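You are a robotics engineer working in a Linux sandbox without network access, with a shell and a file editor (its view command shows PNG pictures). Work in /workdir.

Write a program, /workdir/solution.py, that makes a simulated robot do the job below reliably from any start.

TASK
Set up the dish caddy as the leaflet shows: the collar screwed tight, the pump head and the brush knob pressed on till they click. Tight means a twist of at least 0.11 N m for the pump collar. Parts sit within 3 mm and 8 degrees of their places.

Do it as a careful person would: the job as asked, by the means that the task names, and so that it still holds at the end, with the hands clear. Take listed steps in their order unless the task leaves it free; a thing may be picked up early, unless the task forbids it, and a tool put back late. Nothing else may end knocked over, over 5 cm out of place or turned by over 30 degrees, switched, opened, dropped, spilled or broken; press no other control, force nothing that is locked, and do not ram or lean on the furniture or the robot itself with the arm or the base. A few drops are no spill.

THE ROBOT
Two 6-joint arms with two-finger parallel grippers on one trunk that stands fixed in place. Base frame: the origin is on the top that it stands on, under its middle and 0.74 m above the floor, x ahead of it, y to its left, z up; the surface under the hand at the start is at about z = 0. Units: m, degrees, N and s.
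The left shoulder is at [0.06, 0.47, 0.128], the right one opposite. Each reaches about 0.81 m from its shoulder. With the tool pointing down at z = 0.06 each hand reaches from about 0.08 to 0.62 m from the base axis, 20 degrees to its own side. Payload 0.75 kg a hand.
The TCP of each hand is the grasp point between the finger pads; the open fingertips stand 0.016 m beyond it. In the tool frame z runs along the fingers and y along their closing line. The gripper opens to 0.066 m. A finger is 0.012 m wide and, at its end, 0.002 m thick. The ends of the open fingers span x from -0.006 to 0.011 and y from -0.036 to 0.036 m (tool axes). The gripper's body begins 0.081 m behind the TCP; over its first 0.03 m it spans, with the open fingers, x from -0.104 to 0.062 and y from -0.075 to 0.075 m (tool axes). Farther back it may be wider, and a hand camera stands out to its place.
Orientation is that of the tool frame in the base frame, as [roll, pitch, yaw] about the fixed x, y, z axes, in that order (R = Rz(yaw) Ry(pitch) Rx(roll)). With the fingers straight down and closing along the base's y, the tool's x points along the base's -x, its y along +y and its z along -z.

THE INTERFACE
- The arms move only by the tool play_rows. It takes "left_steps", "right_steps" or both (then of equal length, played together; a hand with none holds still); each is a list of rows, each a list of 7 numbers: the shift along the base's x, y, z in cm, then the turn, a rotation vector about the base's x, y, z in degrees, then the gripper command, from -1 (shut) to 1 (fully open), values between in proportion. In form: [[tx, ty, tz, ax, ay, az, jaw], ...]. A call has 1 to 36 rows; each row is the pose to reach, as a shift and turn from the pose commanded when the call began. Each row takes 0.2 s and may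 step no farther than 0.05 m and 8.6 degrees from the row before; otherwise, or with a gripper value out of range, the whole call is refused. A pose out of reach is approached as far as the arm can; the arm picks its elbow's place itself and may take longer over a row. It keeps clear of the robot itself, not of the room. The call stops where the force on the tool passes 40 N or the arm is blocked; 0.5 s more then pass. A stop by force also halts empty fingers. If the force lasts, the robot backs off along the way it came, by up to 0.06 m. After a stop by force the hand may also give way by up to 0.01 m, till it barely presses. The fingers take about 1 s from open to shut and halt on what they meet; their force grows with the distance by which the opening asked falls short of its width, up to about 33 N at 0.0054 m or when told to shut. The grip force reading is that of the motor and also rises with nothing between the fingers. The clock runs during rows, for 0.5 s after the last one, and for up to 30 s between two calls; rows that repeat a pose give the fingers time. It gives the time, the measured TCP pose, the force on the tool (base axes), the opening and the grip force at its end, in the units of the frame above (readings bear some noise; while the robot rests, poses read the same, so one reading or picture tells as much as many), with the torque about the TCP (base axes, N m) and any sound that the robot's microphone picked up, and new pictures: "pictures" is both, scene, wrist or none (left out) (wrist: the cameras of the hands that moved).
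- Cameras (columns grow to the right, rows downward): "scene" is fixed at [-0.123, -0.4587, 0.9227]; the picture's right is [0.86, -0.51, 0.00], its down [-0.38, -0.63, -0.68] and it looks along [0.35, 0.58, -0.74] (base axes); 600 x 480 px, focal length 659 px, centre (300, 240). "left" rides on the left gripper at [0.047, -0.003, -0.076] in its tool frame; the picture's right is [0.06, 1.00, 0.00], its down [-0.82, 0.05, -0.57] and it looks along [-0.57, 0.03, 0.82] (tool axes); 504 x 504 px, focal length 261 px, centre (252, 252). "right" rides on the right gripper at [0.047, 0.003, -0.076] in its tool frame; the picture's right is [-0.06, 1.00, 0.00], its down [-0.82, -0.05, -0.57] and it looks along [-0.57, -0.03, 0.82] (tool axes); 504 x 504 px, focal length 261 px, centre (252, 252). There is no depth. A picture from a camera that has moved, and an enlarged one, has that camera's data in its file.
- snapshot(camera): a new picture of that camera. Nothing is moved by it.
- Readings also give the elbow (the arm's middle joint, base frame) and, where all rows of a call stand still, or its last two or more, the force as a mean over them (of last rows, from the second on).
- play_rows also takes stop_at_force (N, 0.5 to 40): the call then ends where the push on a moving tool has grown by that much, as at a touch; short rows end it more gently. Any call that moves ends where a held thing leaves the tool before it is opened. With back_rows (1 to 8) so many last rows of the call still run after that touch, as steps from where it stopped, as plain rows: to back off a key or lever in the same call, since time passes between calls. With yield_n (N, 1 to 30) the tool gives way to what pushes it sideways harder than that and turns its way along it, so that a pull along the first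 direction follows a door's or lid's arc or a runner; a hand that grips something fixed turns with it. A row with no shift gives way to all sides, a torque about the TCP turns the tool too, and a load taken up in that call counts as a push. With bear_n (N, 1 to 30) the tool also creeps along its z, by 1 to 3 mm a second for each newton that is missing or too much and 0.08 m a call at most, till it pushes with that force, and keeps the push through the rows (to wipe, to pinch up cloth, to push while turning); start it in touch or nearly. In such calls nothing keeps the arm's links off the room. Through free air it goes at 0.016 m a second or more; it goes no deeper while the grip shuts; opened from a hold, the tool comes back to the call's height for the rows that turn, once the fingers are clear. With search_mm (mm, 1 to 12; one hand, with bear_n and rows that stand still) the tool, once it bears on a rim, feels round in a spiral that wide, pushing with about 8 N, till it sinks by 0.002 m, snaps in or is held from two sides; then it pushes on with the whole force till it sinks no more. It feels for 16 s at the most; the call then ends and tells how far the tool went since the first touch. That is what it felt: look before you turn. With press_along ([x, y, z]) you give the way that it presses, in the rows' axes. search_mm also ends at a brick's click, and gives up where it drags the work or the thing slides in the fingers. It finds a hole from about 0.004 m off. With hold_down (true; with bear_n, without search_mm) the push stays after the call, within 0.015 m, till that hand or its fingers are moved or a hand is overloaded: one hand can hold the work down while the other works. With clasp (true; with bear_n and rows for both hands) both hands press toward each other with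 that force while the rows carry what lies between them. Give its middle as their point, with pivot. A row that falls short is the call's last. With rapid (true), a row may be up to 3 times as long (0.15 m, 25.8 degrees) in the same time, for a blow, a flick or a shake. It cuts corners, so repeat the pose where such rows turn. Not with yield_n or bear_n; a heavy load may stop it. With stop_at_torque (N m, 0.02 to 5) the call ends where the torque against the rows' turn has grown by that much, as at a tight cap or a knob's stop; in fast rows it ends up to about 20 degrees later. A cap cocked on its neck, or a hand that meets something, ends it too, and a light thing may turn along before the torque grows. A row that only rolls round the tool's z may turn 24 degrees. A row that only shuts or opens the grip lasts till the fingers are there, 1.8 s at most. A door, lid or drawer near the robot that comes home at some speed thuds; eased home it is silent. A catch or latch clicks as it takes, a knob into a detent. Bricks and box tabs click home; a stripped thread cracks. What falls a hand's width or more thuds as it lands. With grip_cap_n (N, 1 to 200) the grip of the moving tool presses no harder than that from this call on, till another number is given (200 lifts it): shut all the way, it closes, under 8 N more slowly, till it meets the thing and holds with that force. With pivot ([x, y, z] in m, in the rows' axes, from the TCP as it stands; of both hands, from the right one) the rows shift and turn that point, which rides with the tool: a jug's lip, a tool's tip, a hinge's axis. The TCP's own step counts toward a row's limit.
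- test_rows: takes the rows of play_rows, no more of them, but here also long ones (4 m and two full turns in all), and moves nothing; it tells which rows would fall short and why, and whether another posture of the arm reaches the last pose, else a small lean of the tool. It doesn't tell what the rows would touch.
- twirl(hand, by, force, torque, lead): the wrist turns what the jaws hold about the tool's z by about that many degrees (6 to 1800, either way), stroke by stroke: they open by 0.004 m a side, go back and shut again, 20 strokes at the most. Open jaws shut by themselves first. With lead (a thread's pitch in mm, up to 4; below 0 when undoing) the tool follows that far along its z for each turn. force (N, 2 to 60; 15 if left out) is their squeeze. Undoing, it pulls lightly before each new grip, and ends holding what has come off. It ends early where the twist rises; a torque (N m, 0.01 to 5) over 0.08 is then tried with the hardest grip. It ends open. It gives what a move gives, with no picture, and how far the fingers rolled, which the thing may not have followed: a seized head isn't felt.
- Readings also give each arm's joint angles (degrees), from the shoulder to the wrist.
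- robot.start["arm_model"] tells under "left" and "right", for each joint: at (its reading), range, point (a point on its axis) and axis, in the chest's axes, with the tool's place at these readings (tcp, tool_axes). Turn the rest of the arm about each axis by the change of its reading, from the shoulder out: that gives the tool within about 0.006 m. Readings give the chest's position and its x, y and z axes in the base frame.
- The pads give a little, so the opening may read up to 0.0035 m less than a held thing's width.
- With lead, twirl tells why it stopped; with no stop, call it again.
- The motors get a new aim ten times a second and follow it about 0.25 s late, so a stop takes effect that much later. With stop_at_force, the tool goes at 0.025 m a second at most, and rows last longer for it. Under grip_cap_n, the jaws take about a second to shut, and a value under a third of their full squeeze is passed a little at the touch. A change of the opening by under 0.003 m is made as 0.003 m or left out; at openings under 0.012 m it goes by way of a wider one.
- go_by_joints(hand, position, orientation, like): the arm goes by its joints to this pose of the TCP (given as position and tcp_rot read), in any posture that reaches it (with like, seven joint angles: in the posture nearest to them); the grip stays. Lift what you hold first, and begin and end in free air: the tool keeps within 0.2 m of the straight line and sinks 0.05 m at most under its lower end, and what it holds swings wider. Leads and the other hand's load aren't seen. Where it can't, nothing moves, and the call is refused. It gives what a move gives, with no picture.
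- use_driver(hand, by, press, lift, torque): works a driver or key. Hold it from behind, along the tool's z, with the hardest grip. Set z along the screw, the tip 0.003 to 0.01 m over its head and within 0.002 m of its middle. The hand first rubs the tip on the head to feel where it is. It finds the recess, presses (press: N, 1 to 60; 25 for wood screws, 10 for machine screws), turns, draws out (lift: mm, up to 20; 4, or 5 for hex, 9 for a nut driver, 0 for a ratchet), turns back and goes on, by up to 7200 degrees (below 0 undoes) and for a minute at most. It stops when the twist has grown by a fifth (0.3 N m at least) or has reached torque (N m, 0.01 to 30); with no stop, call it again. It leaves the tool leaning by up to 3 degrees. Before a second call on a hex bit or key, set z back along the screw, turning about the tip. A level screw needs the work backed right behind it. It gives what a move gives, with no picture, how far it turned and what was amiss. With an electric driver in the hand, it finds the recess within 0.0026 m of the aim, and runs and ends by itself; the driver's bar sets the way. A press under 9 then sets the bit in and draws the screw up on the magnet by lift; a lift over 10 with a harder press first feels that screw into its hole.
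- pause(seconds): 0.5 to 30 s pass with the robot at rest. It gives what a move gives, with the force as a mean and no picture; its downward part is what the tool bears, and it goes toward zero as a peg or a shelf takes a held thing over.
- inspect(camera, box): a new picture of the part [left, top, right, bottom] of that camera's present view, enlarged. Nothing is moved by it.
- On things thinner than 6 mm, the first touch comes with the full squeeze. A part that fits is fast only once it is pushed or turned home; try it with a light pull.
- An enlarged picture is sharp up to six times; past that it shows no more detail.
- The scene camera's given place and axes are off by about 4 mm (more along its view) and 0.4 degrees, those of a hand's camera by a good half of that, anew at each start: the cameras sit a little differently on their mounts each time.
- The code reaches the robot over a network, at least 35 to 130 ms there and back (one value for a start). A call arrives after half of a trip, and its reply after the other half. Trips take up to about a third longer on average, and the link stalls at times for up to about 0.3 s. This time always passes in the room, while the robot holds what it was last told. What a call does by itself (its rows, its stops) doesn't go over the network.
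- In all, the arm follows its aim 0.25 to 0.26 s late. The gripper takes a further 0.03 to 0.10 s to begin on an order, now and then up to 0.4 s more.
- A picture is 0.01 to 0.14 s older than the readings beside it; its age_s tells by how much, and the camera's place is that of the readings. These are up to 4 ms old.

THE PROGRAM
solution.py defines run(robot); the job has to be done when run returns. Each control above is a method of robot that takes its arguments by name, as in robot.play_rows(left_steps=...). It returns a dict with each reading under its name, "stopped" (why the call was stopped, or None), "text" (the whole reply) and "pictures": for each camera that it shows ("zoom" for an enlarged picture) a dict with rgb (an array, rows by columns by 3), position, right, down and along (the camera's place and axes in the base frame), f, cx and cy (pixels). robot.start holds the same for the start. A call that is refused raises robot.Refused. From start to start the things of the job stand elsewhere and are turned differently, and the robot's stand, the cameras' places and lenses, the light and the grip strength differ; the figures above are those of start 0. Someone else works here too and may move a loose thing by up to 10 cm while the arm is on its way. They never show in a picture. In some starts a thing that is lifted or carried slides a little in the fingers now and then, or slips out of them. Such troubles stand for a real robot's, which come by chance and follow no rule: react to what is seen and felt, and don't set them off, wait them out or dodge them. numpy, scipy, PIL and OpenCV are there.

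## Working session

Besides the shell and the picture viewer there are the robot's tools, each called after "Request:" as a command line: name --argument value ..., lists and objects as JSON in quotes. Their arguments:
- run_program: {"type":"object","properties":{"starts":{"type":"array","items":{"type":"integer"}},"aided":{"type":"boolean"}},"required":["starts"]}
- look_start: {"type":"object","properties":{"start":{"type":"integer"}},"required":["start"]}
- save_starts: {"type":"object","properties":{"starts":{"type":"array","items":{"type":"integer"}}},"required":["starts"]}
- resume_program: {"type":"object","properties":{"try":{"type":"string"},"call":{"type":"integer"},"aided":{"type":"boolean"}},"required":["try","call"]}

Start 0 reads:
time_s: 0.0
left_position: [0.3506, 0.4079, 0.2605]
left_tcp_rot: [179.8, -0.4, 179.9]
left_force: [0.1, -0.5, -0.3]
left_torque: [0.04, 0.01, 0.0]
left_gripper_width: 0.066
left_grasp_force: 0.0
left_joint angles: [12.1, -11.3, 0.0, 96.2, -0.1, 95.5, 12.0]
left_elbow: [0.06, 0.47, 0.4341]
right_position: [0.396, -0.4699, 0.2044]
right_tcp_rot: [-179.9, -0.6, 179.9]
right_force: [-0.7, -0.7, 0.8]
right_torque: [-0.01, -0.04, 0.03]
right_gripper_width: 0.066
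right_grasp_force: 0.0
right_joint angles: [0.0, -3.8, 0.0, 99.1, -0.1, 85.4, 0.1]
right_elbow: [0.0992, -0.47, 0.431]
chest position: [0.0, -0.0001, 0.1279]
chest axes: [[1.0, 0.0, 0.0], [0.0, 1.0, 0.0], [0.0, 0.0, 1.0]]
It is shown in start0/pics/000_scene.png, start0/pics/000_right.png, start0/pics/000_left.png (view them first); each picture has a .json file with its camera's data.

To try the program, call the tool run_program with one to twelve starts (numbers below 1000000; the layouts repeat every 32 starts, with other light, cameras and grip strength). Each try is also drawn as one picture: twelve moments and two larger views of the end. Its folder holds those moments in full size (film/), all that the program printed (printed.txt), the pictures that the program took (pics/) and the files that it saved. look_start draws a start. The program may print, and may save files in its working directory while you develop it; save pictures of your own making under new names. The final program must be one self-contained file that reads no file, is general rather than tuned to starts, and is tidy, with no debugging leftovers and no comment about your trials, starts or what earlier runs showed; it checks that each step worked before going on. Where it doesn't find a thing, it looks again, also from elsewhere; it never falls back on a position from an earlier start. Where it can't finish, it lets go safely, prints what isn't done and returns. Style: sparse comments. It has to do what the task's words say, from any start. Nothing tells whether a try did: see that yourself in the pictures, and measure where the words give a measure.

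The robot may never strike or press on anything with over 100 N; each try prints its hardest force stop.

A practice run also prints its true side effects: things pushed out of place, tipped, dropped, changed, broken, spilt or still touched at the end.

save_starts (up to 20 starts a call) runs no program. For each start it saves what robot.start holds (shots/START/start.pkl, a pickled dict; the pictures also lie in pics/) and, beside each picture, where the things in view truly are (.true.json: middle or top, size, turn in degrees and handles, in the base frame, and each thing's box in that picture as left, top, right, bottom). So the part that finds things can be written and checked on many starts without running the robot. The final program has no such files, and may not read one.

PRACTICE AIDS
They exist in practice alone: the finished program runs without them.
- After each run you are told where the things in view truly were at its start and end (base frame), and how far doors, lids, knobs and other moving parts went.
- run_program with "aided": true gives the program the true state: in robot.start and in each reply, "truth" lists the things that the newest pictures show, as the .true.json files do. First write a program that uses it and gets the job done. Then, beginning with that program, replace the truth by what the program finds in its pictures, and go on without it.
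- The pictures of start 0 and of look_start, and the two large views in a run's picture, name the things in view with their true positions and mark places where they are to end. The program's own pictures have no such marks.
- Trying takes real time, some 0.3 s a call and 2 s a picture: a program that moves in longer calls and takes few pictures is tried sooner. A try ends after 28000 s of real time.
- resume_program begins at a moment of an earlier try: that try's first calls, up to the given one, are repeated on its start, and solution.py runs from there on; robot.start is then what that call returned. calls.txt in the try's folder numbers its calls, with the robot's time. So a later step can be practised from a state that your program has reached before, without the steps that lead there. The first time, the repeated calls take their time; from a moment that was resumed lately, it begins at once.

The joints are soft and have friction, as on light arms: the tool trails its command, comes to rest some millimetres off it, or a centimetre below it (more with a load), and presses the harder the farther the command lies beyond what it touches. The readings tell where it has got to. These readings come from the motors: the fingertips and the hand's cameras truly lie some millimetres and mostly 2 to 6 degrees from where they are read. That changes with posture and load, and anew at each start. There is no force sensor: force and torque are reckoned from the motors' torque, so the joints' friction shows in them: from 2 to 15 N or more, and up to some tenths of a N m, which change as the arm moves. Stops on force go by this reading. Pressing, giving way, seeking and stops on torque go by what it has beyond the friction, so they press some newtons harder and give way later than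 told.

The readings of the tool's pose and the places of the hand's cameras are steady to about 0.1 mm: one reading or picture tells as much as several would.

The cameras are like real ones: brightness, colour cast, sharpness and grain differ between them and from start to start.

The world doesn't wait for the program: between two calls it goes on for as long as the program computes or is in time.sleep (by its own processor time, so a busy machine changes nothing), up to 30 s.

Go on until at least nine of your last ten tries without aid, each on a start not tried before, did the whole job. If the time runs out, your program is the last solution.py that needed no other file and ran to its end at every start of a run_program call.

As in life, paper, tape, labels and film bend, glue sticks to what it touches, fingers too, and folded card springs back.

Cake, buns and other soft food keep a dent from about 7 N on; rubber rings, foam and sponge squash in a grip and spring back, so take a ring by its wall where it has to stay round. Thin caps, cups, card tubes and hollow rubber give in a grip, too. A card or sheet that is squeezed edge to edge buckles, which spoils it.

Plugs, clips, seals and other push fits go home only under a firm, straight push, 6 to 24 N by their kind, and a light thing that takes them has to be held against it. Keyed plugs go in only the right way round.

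```bash
cd /workdir; ls -laR . | head -60; cat start0/pics/*.json; nproc; free -g; python3 -c "import numpy, scipy, cv2, PIL; print(numpy.__version__, scipy.__version__, cv2.__version__, PIL.__version__)"; python3 --version; pip list 2>/dev/null
```

```text
.:
total 16
drwxr-xr-x  4 agent agent 4096 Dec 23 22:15 .
drwxr-xr-x 22 root  root  4096 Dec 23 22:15 ..
drwxr-xr-x  2 agent agent 4096 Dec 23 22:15 pics
drwxr-xr-x  3 agent agent 4096 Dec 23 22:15 start0

./pics:
total 8
drwxr-xr-x 2 agent agent 4096 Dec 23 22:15 .
drwxr-xr-x 4 agent agent 4096 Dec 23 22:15 ..

./start0:
total 12
drwxr-xr-x 3 agent agent 4096 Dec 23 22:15 .
drwxr-xr-x 4 agent agent 4096 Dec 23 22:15 ..
drwxr-xr-x 2 agent agent 4096 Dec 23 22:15 pics

./start0/pics:
total 1204
drwxr-xr-x 2 agent agent   4096 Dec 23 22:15 .
drwxr-xr-x 3 agent agent   4096 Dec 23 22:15 ..
-rw-r--r-- 1 agent agent    197 Jan  1  1970 000_left.json
-rw-r--r-- 1 agent agent 343949 Jan  1  1970 000_left.png
-rw-r--r-- 1 agent agent    201 Jan  1  1970 000_right.json
-rw-r--r-- 1 agent agent 385178 Jan  1  1970 000_right.png
-rw-r--r-- 1 agent agent    199 Jan  1  1970 000_scene.json
-rw-r--r-- 1 agent agent 479154 Jan  1  1970 000_scene.png
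{"position": [0.3042, 0.4035, 0.3355], "right": [-0.0604, 0.9982, 0.0055], "down": [0.8206, 0.0464, 0.5696], "along": [0.5683, 0.039, -0.8219], "f": 261.0, "cx": 252.0, "cy": 252.0, "age_s": 0.021}{"position": [0.3493, -0.4667, 0.2802], "right": [0.0596, 0.9982, -0.0008], "down": [0.8224, -0.0487, 0.5669], "along": [0.5658, -0.0345, -0.8238], "f": 261.0, "cx": 252.0, "cy": 252.0, "age_s": 0.033}{"position": [-0.123, -0.4587, 0.9227], "right": [0.8597, -0.5107, 0.0], "down": [-0.3761, -0.6331, -0.6766], "along": [0.3456, 0.5817, -0.7363], "f": 659.4, "cx": 300.0, "cy": 240.0, "age_s": 0.084}2
               total        used        free      shared  buff/cache   available
Mem:               3           0           3           0           0           3
Swap:              0           0           0
2.3.5 1.16.1 4.12.0 12.3.0
Python 3.13.15
```

View /workdir/start0/pics/000_scene.png

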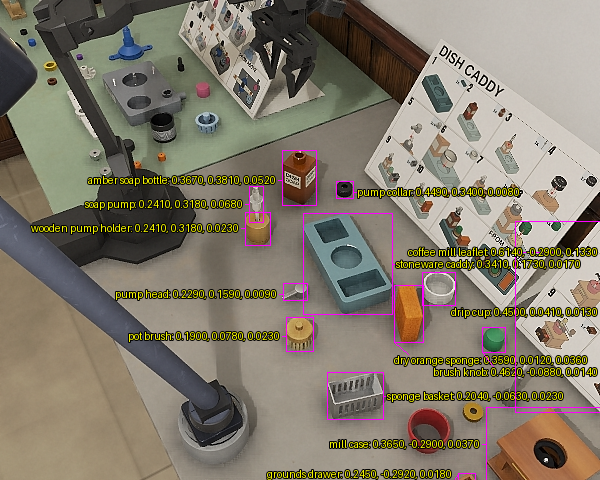

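View /workdir/start0/pics/000_right.png

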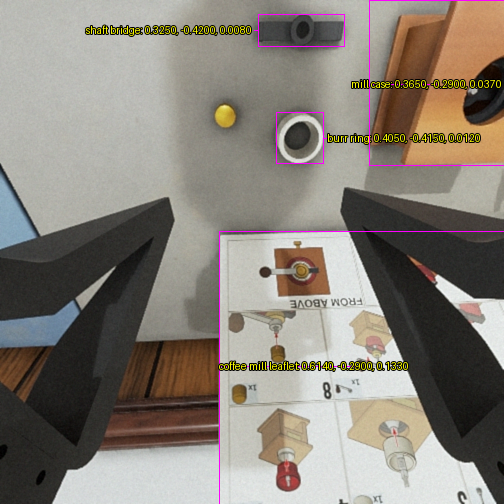

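View /workdir/start0/pics/000_left.png

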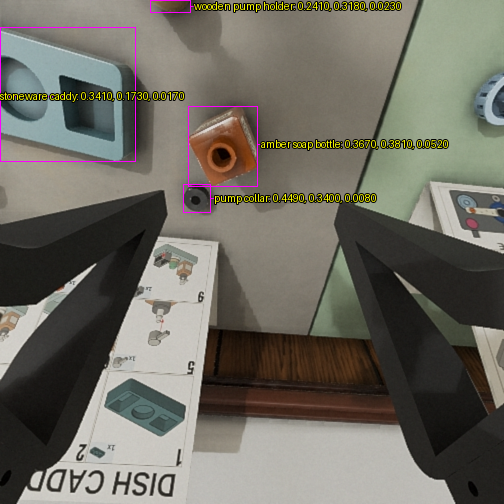

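```bash
cd /workdir; cat > solution.py <<'EOF'
import numpy as np
from PIL import Image
def run(robot):
    print({k:(v if k not in('pictures',) else None) for k,v in robot.start.items()})
    print([m for m in dir(robot)])
    boxes=[[360,30,600,320],[400,30,520,150],[480,90,600,210],[370,100,490,220],[450,150,570,270],[380,170,500,290],[440,210,560,330],[230,140,410,320],[270,260,510,440]]
    for i,b in enumerate(boxes):
        r=robot.inspect(camera='scene',box=b)
        z=r['pictures']['zoom']
        print({k:v for k,v in z.items() if k!='rgb'}, z['rgb'].shape, r['time_s'] if 'time_s' in r else None)
        Image.fromarray(z['rgb']).save(f'z{i}.png')
    print(r.keys(), r['text'])
EOF
```

```text
(no output)
```

Request:
run_program --starts '[0]' --aided true

```text
start 0: the program ran to its end; ended at 2 s after 9 calls; force stops 0; side effects: none; picture: runs/001_start0/film.png
truly, at the start (base frame, m): stoneware caddy middle [0.341, 0.173, 0.017], turned -99.0 degrees; amber soap bottle middle [0.367, 0.381, 0.052], turned -152.0 degrees; soap pump middle [0.241, 0.318, 0.068], turned -87.0 degrees; drip cup middle [0.45, 0.041, 0.013], turned -90.0 degrees; pot brush middle [0.19, 0.078, 0.023], turned 93.0 degrees; sponge basket middle [0.204, -0.063, 0.023], turned -106.0 degrees; dry orange sponge middle [0.359, 0.012, 0.036], turned -25.0 degrees; pump collar middle [0.449, 0.34, 0.008], turned -163.0 degrees; pump head middle [0.229, 0.159, 0.009], turned -87.0 degrees; brush knob middle [0.462, -0.088, 0.014], turned 104.0 degrees; burr ring middle [0.405, -0.415, 0.012], turned -90.0 degrees; shaft bridge middle [0.325, -0.42, 0.008], turned -90.0 degrees; mill case middle [0.365, -0.29, 0.037], turned -90.0 degrees;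 wooden pump holder middle [0.241, 0.318, 0.023], turned -87.0 degrees; coffee mill leaflet middle [0.614, -0.29, 0.133], turned -90.0 degrees; grounds drawer middle [0.245, -0.292, 0.018], turned 0.0 degrees
truly, at the end (base frame, m): stoneware caddy middle [0.341, 0.173, 0.017], turned -99.0 degrees; amber soap bottle middle [0.367, 0.381, 0.052], turned -152.0 degrees; soap pump middle [0.241, 0.318, 0.068], turned -87.0 degrees; drip cup middle [0.45, 0.041, 0.013], turned -90.0 degrees; pot brush middle [0.19, 0.078, 0.023], turned 93.0 degrees; sponge basket middle [0.204, -0.063, 0.023], turned -106.0 degrees; dry orange sponge middle [0.359, 0.012, 0.036], turned -25.0 degrees; pump collar middle [0.449, 0.34, 0.008], turned -163.0 degrees; pump head middle [0.229, 0.159, 0.009], turned -87.0 degrees; brush knob middle [0.462, -0.088, 0.014], turned 104.0 degrees; burr ring middle [0.405, -0.415, 0.012], turned -90.0 degrees; shaft bridge middle [0.325, -0.42, 0.008], turned -90.0 degrees; mill case middle [0.365, -0.29, 0.037], turned -90.0 degrees; wooden pump holder middle [0.241, 0.318, 0.023], turned -87.0 degrees; coffee mill leaflet middle [0.614, -0.29, 0.133], turned -90.0 degrees; grounds drawer middle [0.245, -0.292, 0.018], turned 0.0 degrees
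kref__', '_answer', '_n', 'start']
{'position': array([-0.123 , -0.4587,  0.9227]), 'right': array([ 0.8597, -0.5107,  0.    ]), 'down': array([-0.3761, -0.6331, -0.6766]), 'along': array([ 0.3456,  0.5817, -0.7363]), 'f': 1091.4, 'cx': 103.4, 'cy': 347.6, 'age_s': 0.087} (480, 600, 3) None
{'position': array([-0.123 , -0.4587,  0.9227]), 'right': array([ 0.8597, -0.5107,  0.    ]), 'down': array([-0.3761, -0.6331, -0.6766]), 'along': array([ 0.3456,  0.5817, -0.7363]), 'f': 2637.6, 'cx': -340.0, 'cy': 840.0, 'age_s': 0.077} (480, 600, 3) None
{'position': array([-0.123 , -0.4587,  0.9227]), 'right': array([ 0.8597, -0.5107,  0.    ]), 'down': array([-0.3761, -0.6331, -0.6766]), 'along': array([ 0.3456,  0.5817, -0.7363]), 'f': 2637.6, 'cx': -600.0, 'cy': 600.0, 'age_s': 0.098} (480, 600, 3) None
{'position': array([-0.123 , -0.4587,  0.9227]), 'right': array([ 0.8597, -0.5107,  0.    ]), 'down': array([-0.3761, -0.6331, -0.6766]), 'along': array([ 0.3456,  0.5817, -0.7363]), 'f': 2637.6, 'cx': -220.0, 'cy': 560.0, 'age_s': 0.111} (480, 600, 3) None
{'position': array([-0.123 , -0.4587,  0.9227]), 'right': array([ 0.8597, -0.5107,  0.    ]), 'down': array([-0.3761, -0.6331, -0.6766]), 'along': array([ 0.3456,  0.5817, -0.7363]), 'f': 2637.6, 'cx': -540.0, 'cy': 360.0, 'age_s': 0.105} (480, 600, 3) None
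{'position': array([-0.123 , -0.4587,  0.9227]), 'right': array([ 0.8597, -0.5107,  0.    ]), 'down': array([-0.3761, -0.6331, -0.6766]), 'along': array([ 0.3456,  0.5817, -0.7363]), 'f': 2637.6, 'cx': -260.0, 'cy': 280.0, 'age_s': 0.078} (480, 600, 3) None
{'position': array([-0.123 , -0.4587,  0.9227]), 'right': array([ 0.8597, -0.5107,  0.    ]), 'down': array([-0.3761, -0.6331, -0.6766]), 'along': array([ 0.3456,  0.5817, -0.7363]), 'f': 2637.6, 'cx': -500.0, 'cy': 120.0, 'age_s': 0.129} (480, 600, 3) None
{'position': array([-0.123 , -0.4587,  0.9227]), 'right': array([ 0.8597, -0.5107,  0.    ]), 'down': array([-0.3761, -0.6331, -0.6766]), 'along': array([ 0.3456,  0.5817, -0.7363]), 'f': 1758.4, 'cx': 246.7, 'cy': 266.7, 'age_s': 0.082} (480, 600, 3) None
{'position': array([-0.123 , -0.4587,  0.9227]), 'right': array([ 0.8597, -0.5107,  0.    ]), 'down': array([-0.3761, -0.6331, -0.6766]), 'along': array([ 0.3456,  0.5817, -0.7363]), 'f': 1648.5, 'cx': 75.0, 'cy': -35.0, 'age_s': 0.082} (480, 600, 3) None
dict_keys(['stopped', 'text', '2.50 times; it has an f, cx and cy of its own', 'truth', 'pictures']) 2.50 times; it has an f, cx and cy of its own
```

Request:
save_starts --starts '[0,1,2,3,4,5,6,7,8,9,10,11,12,13,14,15,16,17,18,19]'

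```text
shots/0: start.pkl, pics/000_scene.true.json, pics/000_right.true.json, pics/000_left.true.json
shots/1: start.pkl, pics/000_scene.true.json, pics/000_right.true.json, pics/000_left.true.json
shots/2: start.pkl, pics/000_scene.true.json, pics/000_right.true.json, pics/000_left.true.json
shots/3: start.pkl, pics/000_scene.true.json, pics/000_right.true.json, pics/000_left.true.json
shots/4: start.pkl, pics/000_scene.true.json, pics/000_right.true.json, pics/000_left.true.json
shots/5: start.pkl, pics/000_scene.true.json, pics/000_right.true.json, pics/000_left.true.json
shots/6: start.pkl, pics/000_scene.true.json, pics/000_right.true.json, pics/000_left.true.json
shots/7: start.pkl, pics/000_scene.true.json, pics/000_right.true.json, pics/000_left.true.json
shots/8: start.pkl, pics/000_scene.true.json, pics/000_right.true.json, pics/000_left.true.json
shots/9: start.pkl, pics/000_scene.true.json, pics/000_right.true.json, pics/000_left.true.json
shots/10: start.pkl, pics/000_scene.true.json, pics/000_right.true.json, pics/000_left.true.json
shots/11: start.pkl, pics/000_scene.true.json, pics/000_right.true.json, pics/000_left.true.json
shots/12: start.pkl, pics/000_scene.true.json, pics/000_right.true.json, pics/000_left.true.json
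shots/13: start.pkl, pics/000_scene.true.json, pics/000_right.true.json, pics/000_left.true.json
shots/14: start.pkl, pics/000_scene.true.json, pics/000_right.true.json, pics/000_left.true.json
shots/15: start.pkl, pics/000_scene.true.json, pics/000_right.true.json, pics/000_left.true.json
shots/16: start.pkl, pics/000_scene.true.json, pics/000_right.true.json, pics/000_left.true.json
shots/17: start.pkl, pics/000_scene.true.json, pics/000_right.true.json, pics/000_left.true.json
shots/18: start.pkl, pics/000_scene.true.json, pics/000_right.true.json, pics/000_left.true.json
shots/19: start.pkl, pics/000_scene.true.json, pics/000_right.true.json, pics/000_left.true.json
```

```bash
cd /workdir; ls -R runs | head -60; cat runs/001_start0/printed.txt | cut -c1-6000 | head -5; cat shots/0/pics/000_scene.true.json
```

```text
runs:
001_start0

runs/001_start0:
calls.txt
film
film.png
pics
printed.txt
solution.py
z0.png
z1.png
z2.png
z3.png
z4.png
z5.png
z6.png
z7.png
z8.png

runs/001_start0/film:
00_0s.png
01_0s.png
02_0s.png
03_0s.png
04_0s.png
05_0s.png
06_2s.png
07_2s.png
08_2s.png
09_2s.png
10_2s.png
11_2s.png

runs/001_start0/pics:
000_left.json
000_left.png
000_right.json
000_right.png
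000_scene.json
000_scene.png
001_zoom.json
001_zoom.png
002_zoom.json
002_zoom.png
003_zoom.json
003_zoom.png
004_zoom.json
004_zoom.png
005_zoom.json
005_zoom.png
006_zoom.json
006_zoom.png
007_zoom.json
007_zoom.png
008_zoom.json
008_zoom.png
009_zoom.json
009_zoom.png
{'stopped': None, 'text': 'time_s: 0.0\nleft_position: [0.3506, 0.4079, 0.2605]\nleft_tcp_rot: [179.8, -0.4, 179.9]\nleft_force: [0.1, -0.5, -0.3]\nleft_torque: [0.04, 0.01, 0.0]\nleft_gripper_width: 0.066\nleft_grasp_force: 0.0\nleft_joint angles: [12.1, -11.3, 0.0, 96.2, -0.1, 95.5, 12.0]\nleft_elbow: [0.06, 0.47, 0.4341]\nright_position: [0.396, -0.4699, 0.2044]\nright_tcp_rot: [-179.9, -0.6, 179.9]\nright_force: [-0.7, -0.7, 0.8]\nright_torque: [-0.01, -0.04, 0.03]\nright_gripper_width: 0.066\nright_grasp_force: 0.0\nright_joint angles: [0.0, -3.8, 0.0, 99.1, -0.1, 85.4, 0.1]\nright_elbow: [0.0992, -0.47, 0.431]\nchest position: [0.0, -0.0001, 0.1279]\nchest axes: [[1.0, 0.0, 0.0], [0.0, 1.0, 0.0], [0.0, 0.0, 1.0]]', 'time_s': 0.0, 'left_position': [0.3506, 0.4079, 0.2605], 'left_tcp_rot': [179.8, -0.4, 179.9], 'left_force': [0.1, -0.5, -0.3], 'left_torque': [0.04, 0.01, 0.0], 'left_gripper_width': 0.066, 'left_grasp_force': 0.0, 'left_joint angles': [12.1, -11.3, 0.0, 96.2, -0.1, 95.5, 12.0], 'left_elbow': [0.06, 0.47, 0.4341], 'right_position': [0.396, -0.4699, 0.2044], 'right_tcp_rot': [-179.9, -0.6, 179.9], 'right_force': [-0.7, -0.7, 0.8], 'right_torque': [-0.01, -0.04, 0.03], 'right_gripper_width': 0.066, 'right_grasp_force': 0.0, 'right_joint angles': [0.0, -3.8, 0.0, 99.1, -0.1, 85.4, 0.1], 'right_elbow': [0.0992, -0.47, 0.431], 'chest position': [0.0, -0.0001, 0.1279], 'chest axes': [[1.0, 0.0, 0.0], [0.0, 1.0, 0.0], [0.0, 0.0, 1.0]], 'truth': [{'name': 'stoneware caddy', 'centre': [0.341, 0.173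, 0.017], 'size': [0.194, 0.094, 0.034], 'yaw': -99.0, 'tilt': 0, 'foot_top_z': [0.0, 0.034]}, {'name': 'amber soap bottle', 'centre': [0.367, 0.381, 0.052], 'size': [0.05, 0.05, 0.103], 'yaw': -152.0, 'tilt': 0, 'foot_top_z': [0.0, 0.103]}, {'name': 'soap pump', 'centre': [0.241, 0.318, 0.068], 'size': [0.024, 0.024, 0.12], 'yaw': -87.0, 'tilt': 0, 'foot_top_z': [0.008, 0.128]}, {'name': 'drip cup', 'centre': [0.45, 0.041, 0.013], 'size': [0.054, 0.054, 0.026], 'yaw': -90.0, 'tilt': 0, 'foot_top_z': [0.0, 0.026]}, {'name': 'pot brush', 'centre': [0.19, 0.078, 0.023], 'size': [0.044, 0.044, 0.046], 'yaw': 93.0, 'tilt': 0, 'foot_top_z': [0.0, 0.046]}, {'name': 'sponge basket', 'centre': [0.204, -0.063, 0.023], 'size': [0.038, 0.076, 0.046], 'yaw': -106.0, 'tilt': 0, 'foot_top_z': [0.0, 0.046]}, {'name': 'dry orange sponge', 'centre': [0.359, 0.012, 0.036], 'size': [0.028, 0.066, 0.072], 'yaw': -25.0, 'tilt': 0, 'foot_top_z': [0.0, 0.072]}, {'name': 'pump collar', 'centre': [0.449, 0.34, 0.008], 'size': [0.033, 0.033, 0.016], 'yaw': -163.0, 'tilt': 0, 'foot_top_z': [0.0, 0.016]}, {'name': 'pump head', 'centre': [0.229, 0.159, 0.009], 'size': [0.022, 0.047, 0.018], 'yaw': -87.0, 'tilt': 0, 'foot_top_z': [0.0, 0.018]}, {'name': 'brush knob', 'centre': [0.462, -0.088, 0.014], 'size': [0.034, 0.034, 0.028], 'yaw': 104.0, 'tilt': 0, 'foot_top_z': [0.0, 0.028]}, {'name': 'burr ring', 'centre': [0.405, -0.415, 0.012], 'size': [0.042, 0.042, 0.024], 'yaw': -90.0, 'tilt': 0, 'foot_top_z': [0.0, 0.024]}, {'name': 'shaft bridge', 'centre': [0.325, -0.42, 0.008], 'size': [0.069, 0.019, 0.015], 'yaw': -90.0, 'tilt': 0, 'foot_top_z': [0.0, 0.015]}, {'name': 'mill case', 'centre': [0.365, -0.29, 0.037], 'size': [0.1, 0.1, 0.074], 'yaw': -90.0, 'tilt': 0, 'foot_top_z': [0.0, 0.074]}, {'name':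 'wooden pump holder', 'centre': [0.241, 0.318, 0.023], 'size': [0.044, 0.044, 0.046], 'yaw': -87.0, 'tilt': 0, 'foot_top_z': [0.0, 0.046]}, {'name': 'coffee mill leaflet', 'centre': [0.614, -0.29, 0.133], 'size': [0.42, 0.193, 0.265], 'yaw': -90.0, 'tilt': 0, 'foot_top_z': [0.0, 0.265]}, {'name': 'grounds drawer', 'centre': [0.245, -0.292, 0.018], 'size': [0.064, 0.094, 0.035], 'yaw': 0.0, 'tilt': 0, 'foot_top_z': [0.0, 0.035]}], 'pictures': None, 'arm_model': {'left': {'at': [12.13, -11.27, 0.0, 96.23, -0.11, 95.53, 12.0], 'range': [[-175.0, 175.0], [-104.0, 70.0], [0.0, 0.0], [2.0, 178.0], [-175.0, 175.0], [-105.0, 126.0], [-175.0, 175.0]], 'point': [[0.06, 0.47, -0.048], [0.06, 0.47, 0.0], [0.06, 0.47, 0.0], [0.0598, 0.47, 0.3059], [0.2546, 0.4282, 0.3235], [0.352, 0.4072, 0.3322], [0.3511, 0.4076, 0.2275]], 'axis': [[0.0, 0.0, -1.0], [0.2102, 0.9777, 0.0], [0.0, 0.0, 0.0], [0.2102, 0.9777, 0.0], [-0.9739, 0.2094, -0.0878], [0.21, 0.9777, 0.0019], [0.0081, -0.0036, 1.0]], 'slides': [False, False, False, False, False, False, False], 'tcp': [0.3504, 0.408, 0.1325], 'tool_axes': [[-1.0, 0.0014, 0.0073], [0.0014, 1.0, 0.0036], [-0.0073, 0.0036, -1.0]]}, 'right': {'at': [0.05, -3.84, 0.0, 99.08, -0.11, 85.42, 0.1], 'range': [[-175.0, 175.0], [-104.0, 70.0], [0.0, 0.0], [2.0, 178.0], [-175.0, 175.0], [-105.0, 126.0], [-175.0, 175.0]], 'point': [[0.06, -0.47, -0.048], [0.06, -0.47, 0.0], [0.06, -0.47, 0.0], [0.0993, -0.47, 0.3034], [0.2985, -0.4698, 0.2851], [0.3981, -0.4697, 0.276], [0.3969, -0.4699, 0.1712]], 'axis': [[0.0, 0.0, 1.0], [-0.0008, 1.0, 0.0], [0.0, 0.0, 0.0], [-0.0008, 1.0, 0.0], [0.9958, 0.0008, -0.0912], [-0.001, 1.0, -0.0018], [-0.0114, -0.0019, -0.9999]], 'slides': [False, False, False, False, False, False, False], 'tcp': [0.3959, -0.4701, 0.0763], 'tool_axes':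 [[-0.9999, 0.0015, 0.0106], [0.0015, 1.0, -0.0019], [-0.0106, -0.0019, -0.9999]]}}}
['Refused', '__class__', '__delattr__', '__dict__', '__dir__', '__doc__', '__eq__', '__firstlineno__', '__format__', '__ge__', '__getattr__', '__getattribute__', '__getstate__', '__gt__', '__hash__', '__init__', '__init_subclass__', '__le__', '__lt__', '__module__', '__ne__', '__new__', '__reduce__', '__reduce_ex__', '__repr__', '__setattr__', '__sizeof__', '__static_attributes__', '__str__', '__subclasshook__', '__weakref__', '_answer', '_n', 'start']
{'position': array([-0.123 , -0.4587,  0.9227]), 'right': array([ 0.8597, -0.5107,  0.    ]), 'down': array([-0.3761, -0.6331, -0.6766]), 'along': array([ 0.3456,  0.5817, -0.7363]), 'f': 1091.4, 'cx': 103.4, 'cy': 347.6, 'age_s': 0.087} (480, 600, 3) None
{'position': array([-0.123 , -0.4587,  0.9227]), 'right': array([ 0.8597, -0.5107,  0.    ]), 'down': array([-0.3761, -0.6331, -0.6766]), 'along': array([ 0.3456,  0.5817, -0.7363]), 'f': 2637.6, 'cx': -340.0, 'cy': 840.0, 'age_s': 0.077} (480, 600, 3) None
{'position': array([-0.123 , -0.4587,  0.9227]), 'right': array([ 0.8597, -0.5107,  0.    ]), 'down': array([-0.3761, -0.6331, -0.6766]), 'along': array([ 0.3456,  0.5817, -0.7363]), 'f': 2637.6, 'cx': -600.0, 'cy': 600.0, 'age_s': 0.098} (480, 600, 3) None
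{"time_s": 0.0, "things": [{"name": "stoneware caddy", "centre": [0.341, 0.173, 0.017], "size": [0.194, 0.094, 0.034], "yaw": -99.0, "tilt": 0, "foot_top_z": [0.0, 0.034], "box": [303, 213, 392, 314]}, {"name": "amber soap bottle", "centre": [0.367, 0.381, 0.052], "size": [0.05, 0.05, 0.103], "yaw": -152.0, "tilt": 0, "foot_top_z": [0.0, 0.103], "box": [282, 150, 316, 205]}, {"name": "soap pump", "centre": [0.241, 0.318, 0.068], "size": [0.024, 0.024, 0.12], "yaw": -87.0, "tilt": 0, "foot_top_z": [0.008, 0.128], "box": [249, 186, 263, 222]}, {"name": "drip cup", "centre": [0.45, 0.041, 0.013], "size": [0.054, 0.054, 0.026], "yaw": -90.0, "tilt": 0, "foot_top_z": [0.0, 0.026], "box": [422, 272, 455, 305]}, {"name": "pot brush", "centre": [0.19, 0.078, 0.023], "size": [0.044, 0.044, 0.046], "yaw": 93.0, "tilt": 0, "foot_top_z": [0.0, 0.046], "box": [286, 317, 313, 351]}, {"name": "sponge basket", "centre": [0.204, -0.063, 0.023], "size": [0.038, 0.076, 0.046], "yaw": -106.0, "tilt": 0, "foot_top_z": [0.0, 0.046], "box": [327, 372, 383, 419]}, {"name": "dry orange sponge", "centre": [0.359, 0.012, 0.036], "size": [0.028, 0.066, 0.072], "yaw": -25.0, "tilt": 0, "foot_top_z": [0.0, 0.072], "box": [394, 285, 423, 342]}, {"name": "pump collar", "centre": [0.449, 0.34, 0.008], "size": [0.033, 0.033, 0.016], "yaw": -163.0, "tilt": 0, "foot_top_z": [0.0, 0.016], "box": [336, 181, 353, 198]}, {"name": "pump head", "centre": [0.229, 0.159, 0.009], "size": [0.022, 0.047, 0.018], "yaw": -87.0, "tilt": 0, "foot_top_z": [0.0, 0.018], "box": [283, 283, 307, 300]}, {"name": "brush knob", "centre": [0.462, -0.088, 0.014], "size": [0.034, 0.034, 0.028], "yaw": 104.0, "tilt": 0, "foot_top_z": [0.0, 0.028], "box": [482, 327, 505, 352]}, {"name": "burr ring", "centre": [0.405, -0.415, 0.012],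 "size": [0.042, 0.042, 0.024], "yaw": -90.0, "tilt": 0, "foot_top_z": [0.0, 0.024]}, {"name": "shaft bridge", "centre": [0.325, -0.42, 0.008], "size": [0.069, 0.019, 0.015], "yaw": -90.0, "tilt": 0, "foot_top_z": [0.0, 0.015]}, {"name": "mill case", "centre": [0.365, -0.29, 0.037], "size": [0.1, 0.1, 0.074], "yaw": -90.0, "tilt": 0, "foot_top_z": [0.0, 0.074], "box": [486, 407, 600, 480]}, {"name": "wooden pump holder", "centre": [0.241, 0.318, 0.023], "size": [0.044, 0.044, 0.046], "yaw": -87.0, "tilt": 0, "foot_top_z": [0.0, 0.046], "box": [245, 212, 270, 245]}, {"name": "coffee mill leaflet", "centre": [0.614, -0.29, 0.133], "size": [0.42, 0.193, 0.265], "yaw": -90.0, "tilt": 0, "foot_top_z": [0.0, 0.265], "box": [515, 221, 600, 412]}, {"name": "grounds drawer", "centre": [0.245, -0.292, 0.018], "size": [0.064, 0.094, 0.035], "yaw": 0.0, "tilt": 0, "foot_top_z": [0.0, 0.035], "box": [458, 473, 475, 480]}]}
```

View /workdir/runs/001_start0/film.png

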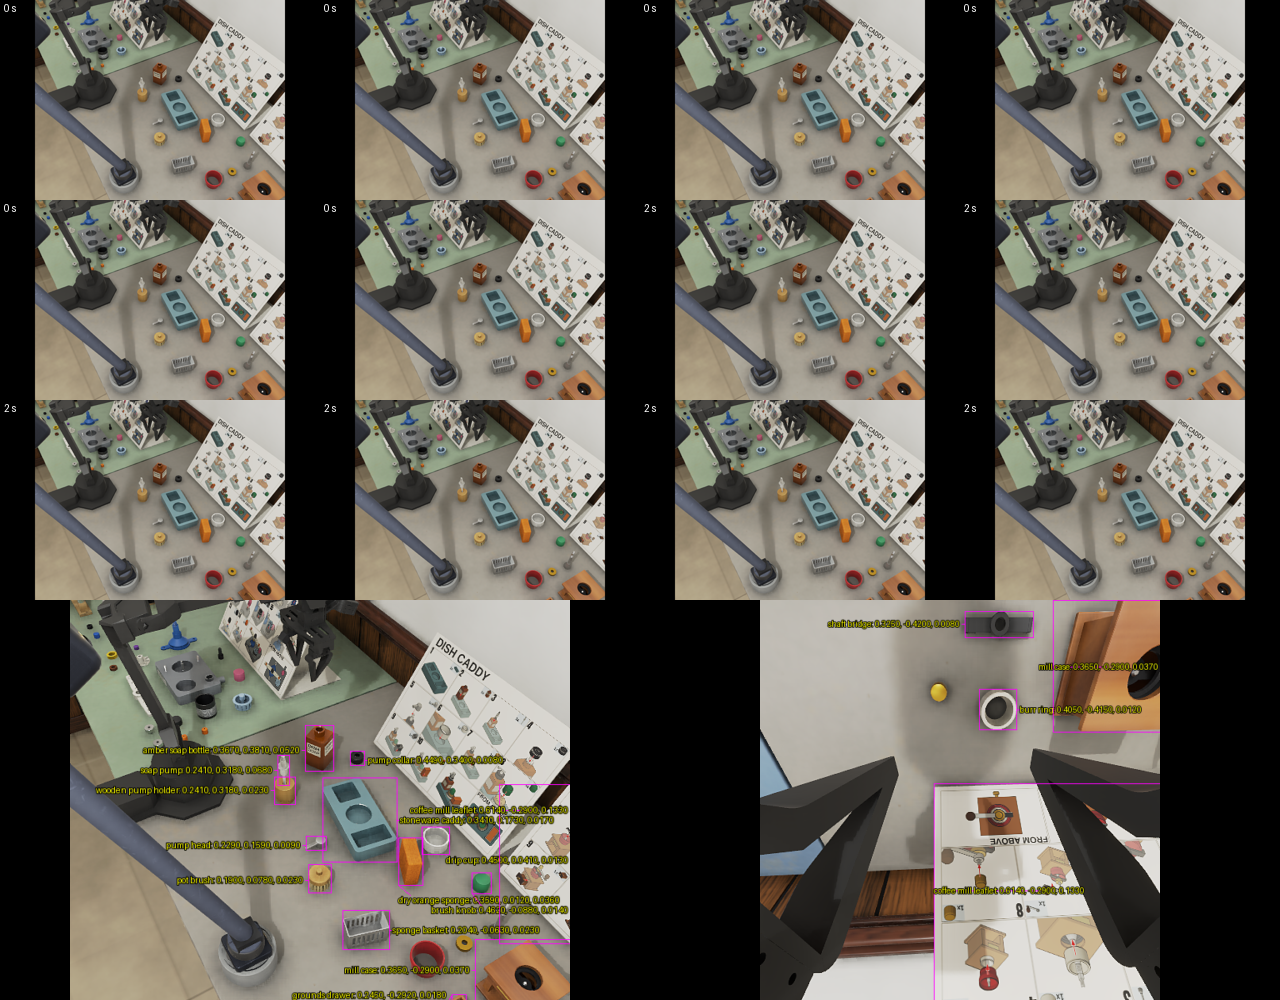

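View /workdir/runs/001_start0/z0.png

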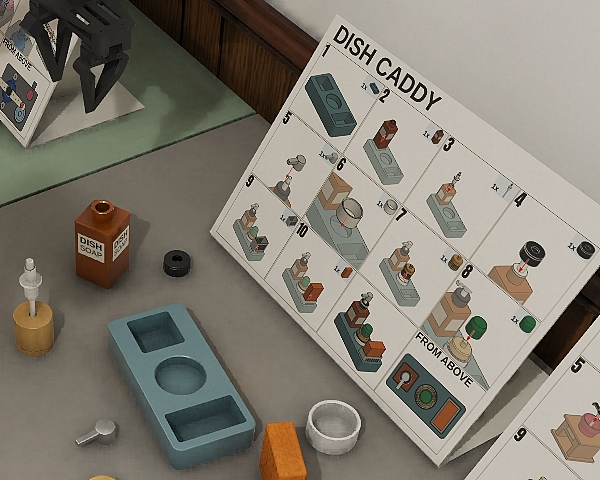

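```bash
cd /workdir; mkdir -p dev tmp; cat > dev/mont.py <<'EOF'
import sys
from PIL import Image, ImageDraw
def mont(files,out,cols=2,scale=1.0,label=True):
    ims=[Image.open(f).convert('RGB') if isinstance(f,str) else Image.fromarray(f) for f in files]
    ims=[im.resize((int(im.width*scale),int(im.height*scale)),Image.LANCZOS) for im in ims]
    w=max(i.width for i in ims);h=max(i.height for i in ims)
    rows=(len(ims)+cols-1)//cols
    M=Image.new('RGB',(w*cols,h*rows))
    for k,im in enumerate(ims):
        M.paste(im,((k%cols)*w,(k//cols)*h))
        if label and isinstance(files[k],str):
            ImageDraw.Draw(M).text(((k%cols)*w+2,(k//cols)*h+2),'/'.join(files[k].split('/')[-3:]),fill=(255,255,0))
    M.save(out)
if __name__=='__main__':
    mont(sys.argv[4:],sys.argv[1],int(sys.argv[2]),float(sys.argv[3]))
EOF
python3 dev/mont.py tmp/a.png 2 1 runs/001_start0/z[1-6].png; python3 dev/mont.py tmp/b.png 2 1 runs/001_start0/z[78].png
```

```text
(no output)
```

View /workdir/tmp/a.png

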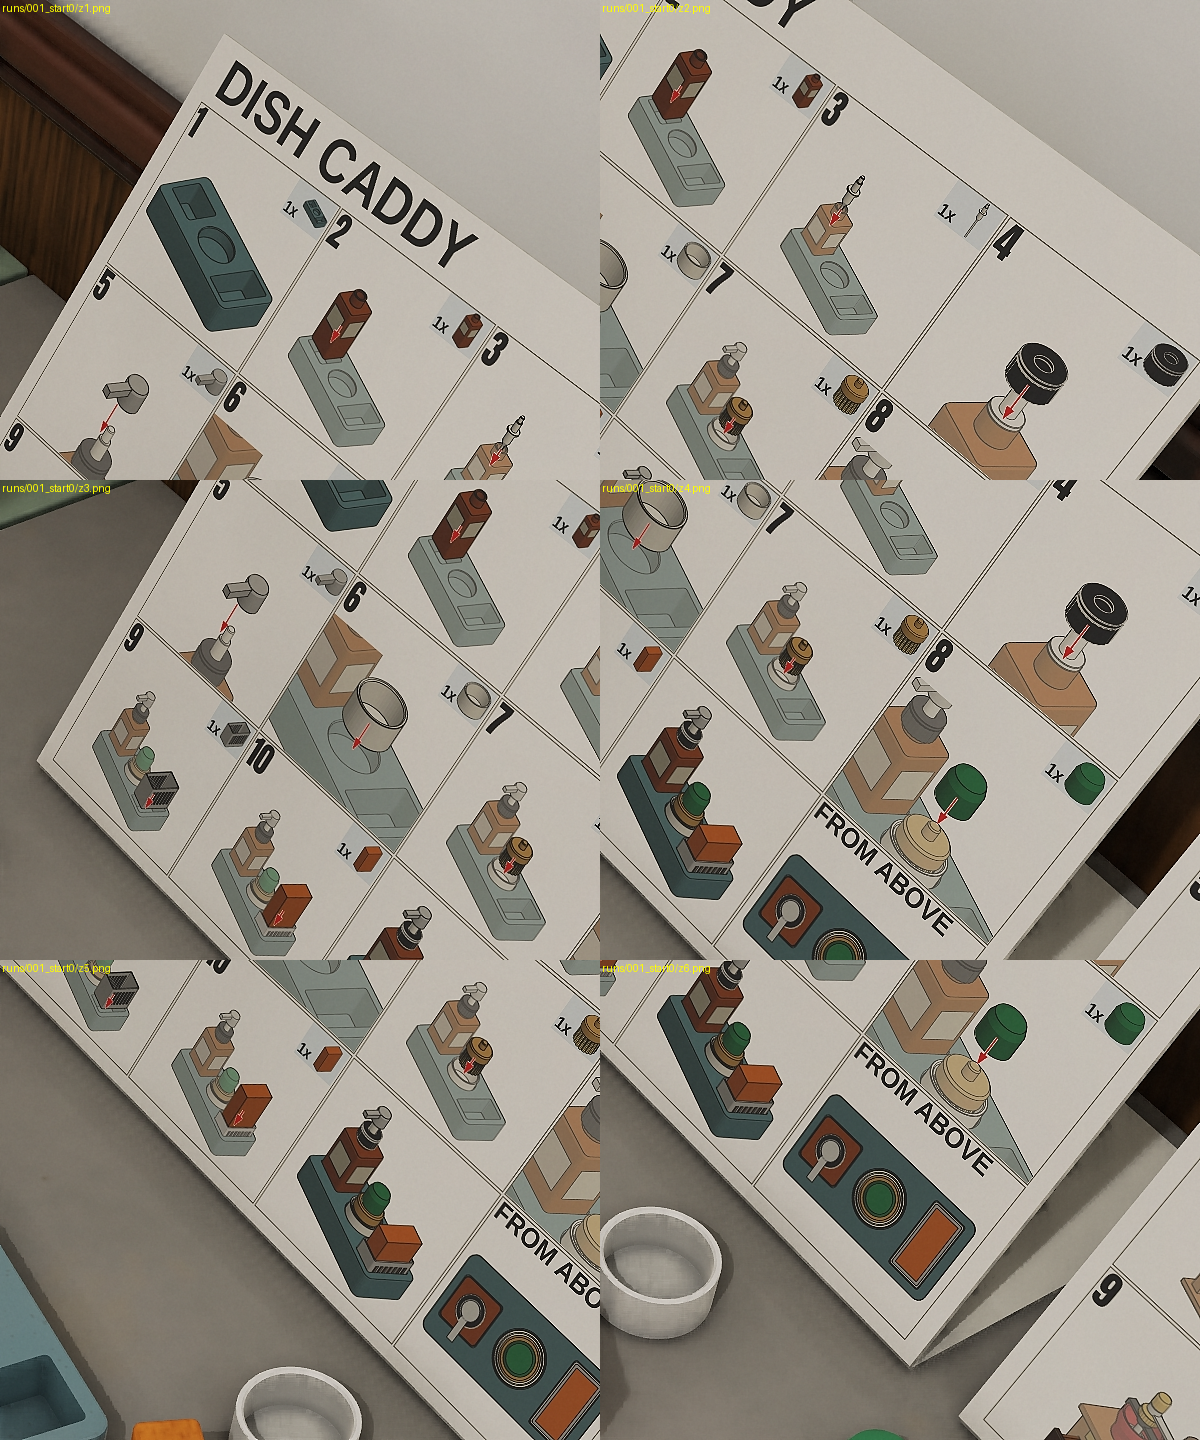

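View /workdir/tmp/b.png

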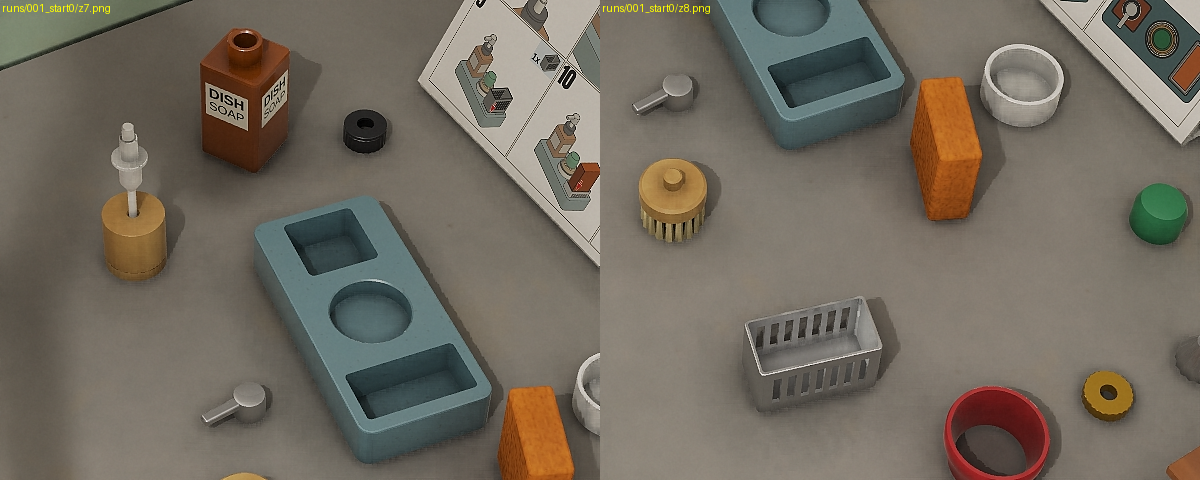

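Request:
save_starts --starts '[20,21,22,23,24,25,26,27,28,29,30,31]'

```text
shots/20: start.pkl, pics/000_scene.true.json, pics/000_right.true.json, pics/000_left.true.json
shots/21: start.pkl, pics/000_scene.true.json, pics/000_right.true.json, pics/000_left.true.json
shots/22: start.pkl, pics/000_scene.true.json, pics/000_right.true.json, pics/000_left.true.json
shots/23: start.pkl, pics/000_scene.true.json, pics/000_right.true.json, pics/000_left.true.json
shots/24: start.pkl, pics/000_scene.true.json, pics/000_right.true.json, pics/000_left.true.json
shots/25: start.pkl, pics/000_scene.true.json, pics/000_right.true.json, pics/000_left.true.json
shots/26: start.pkl, pics/000_scene.true.json, pics/000_right.true.json, pics/000_left.true.json
shots/27: start.pkl, pics/000_scene.true.json, pics/000_right.true.json, pics/000_left.true.json
shots/28: start.pkl, pics/000_scene.true.json, pics/000_right.true.json, pics/000_left.true.json
shots/29: start.pkl, pics/000_scene.true.json, pics/000_right.true.json, pics/000_left.true.json
shots/30: start.pkl, pics/000_scene.true.json, pics/000_right.true.json, pics/000_left.true.json
shots/31: start.pkl, pics/000_scene.true.json, pics/000_right.true.json, pics/000_left.true.json
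```

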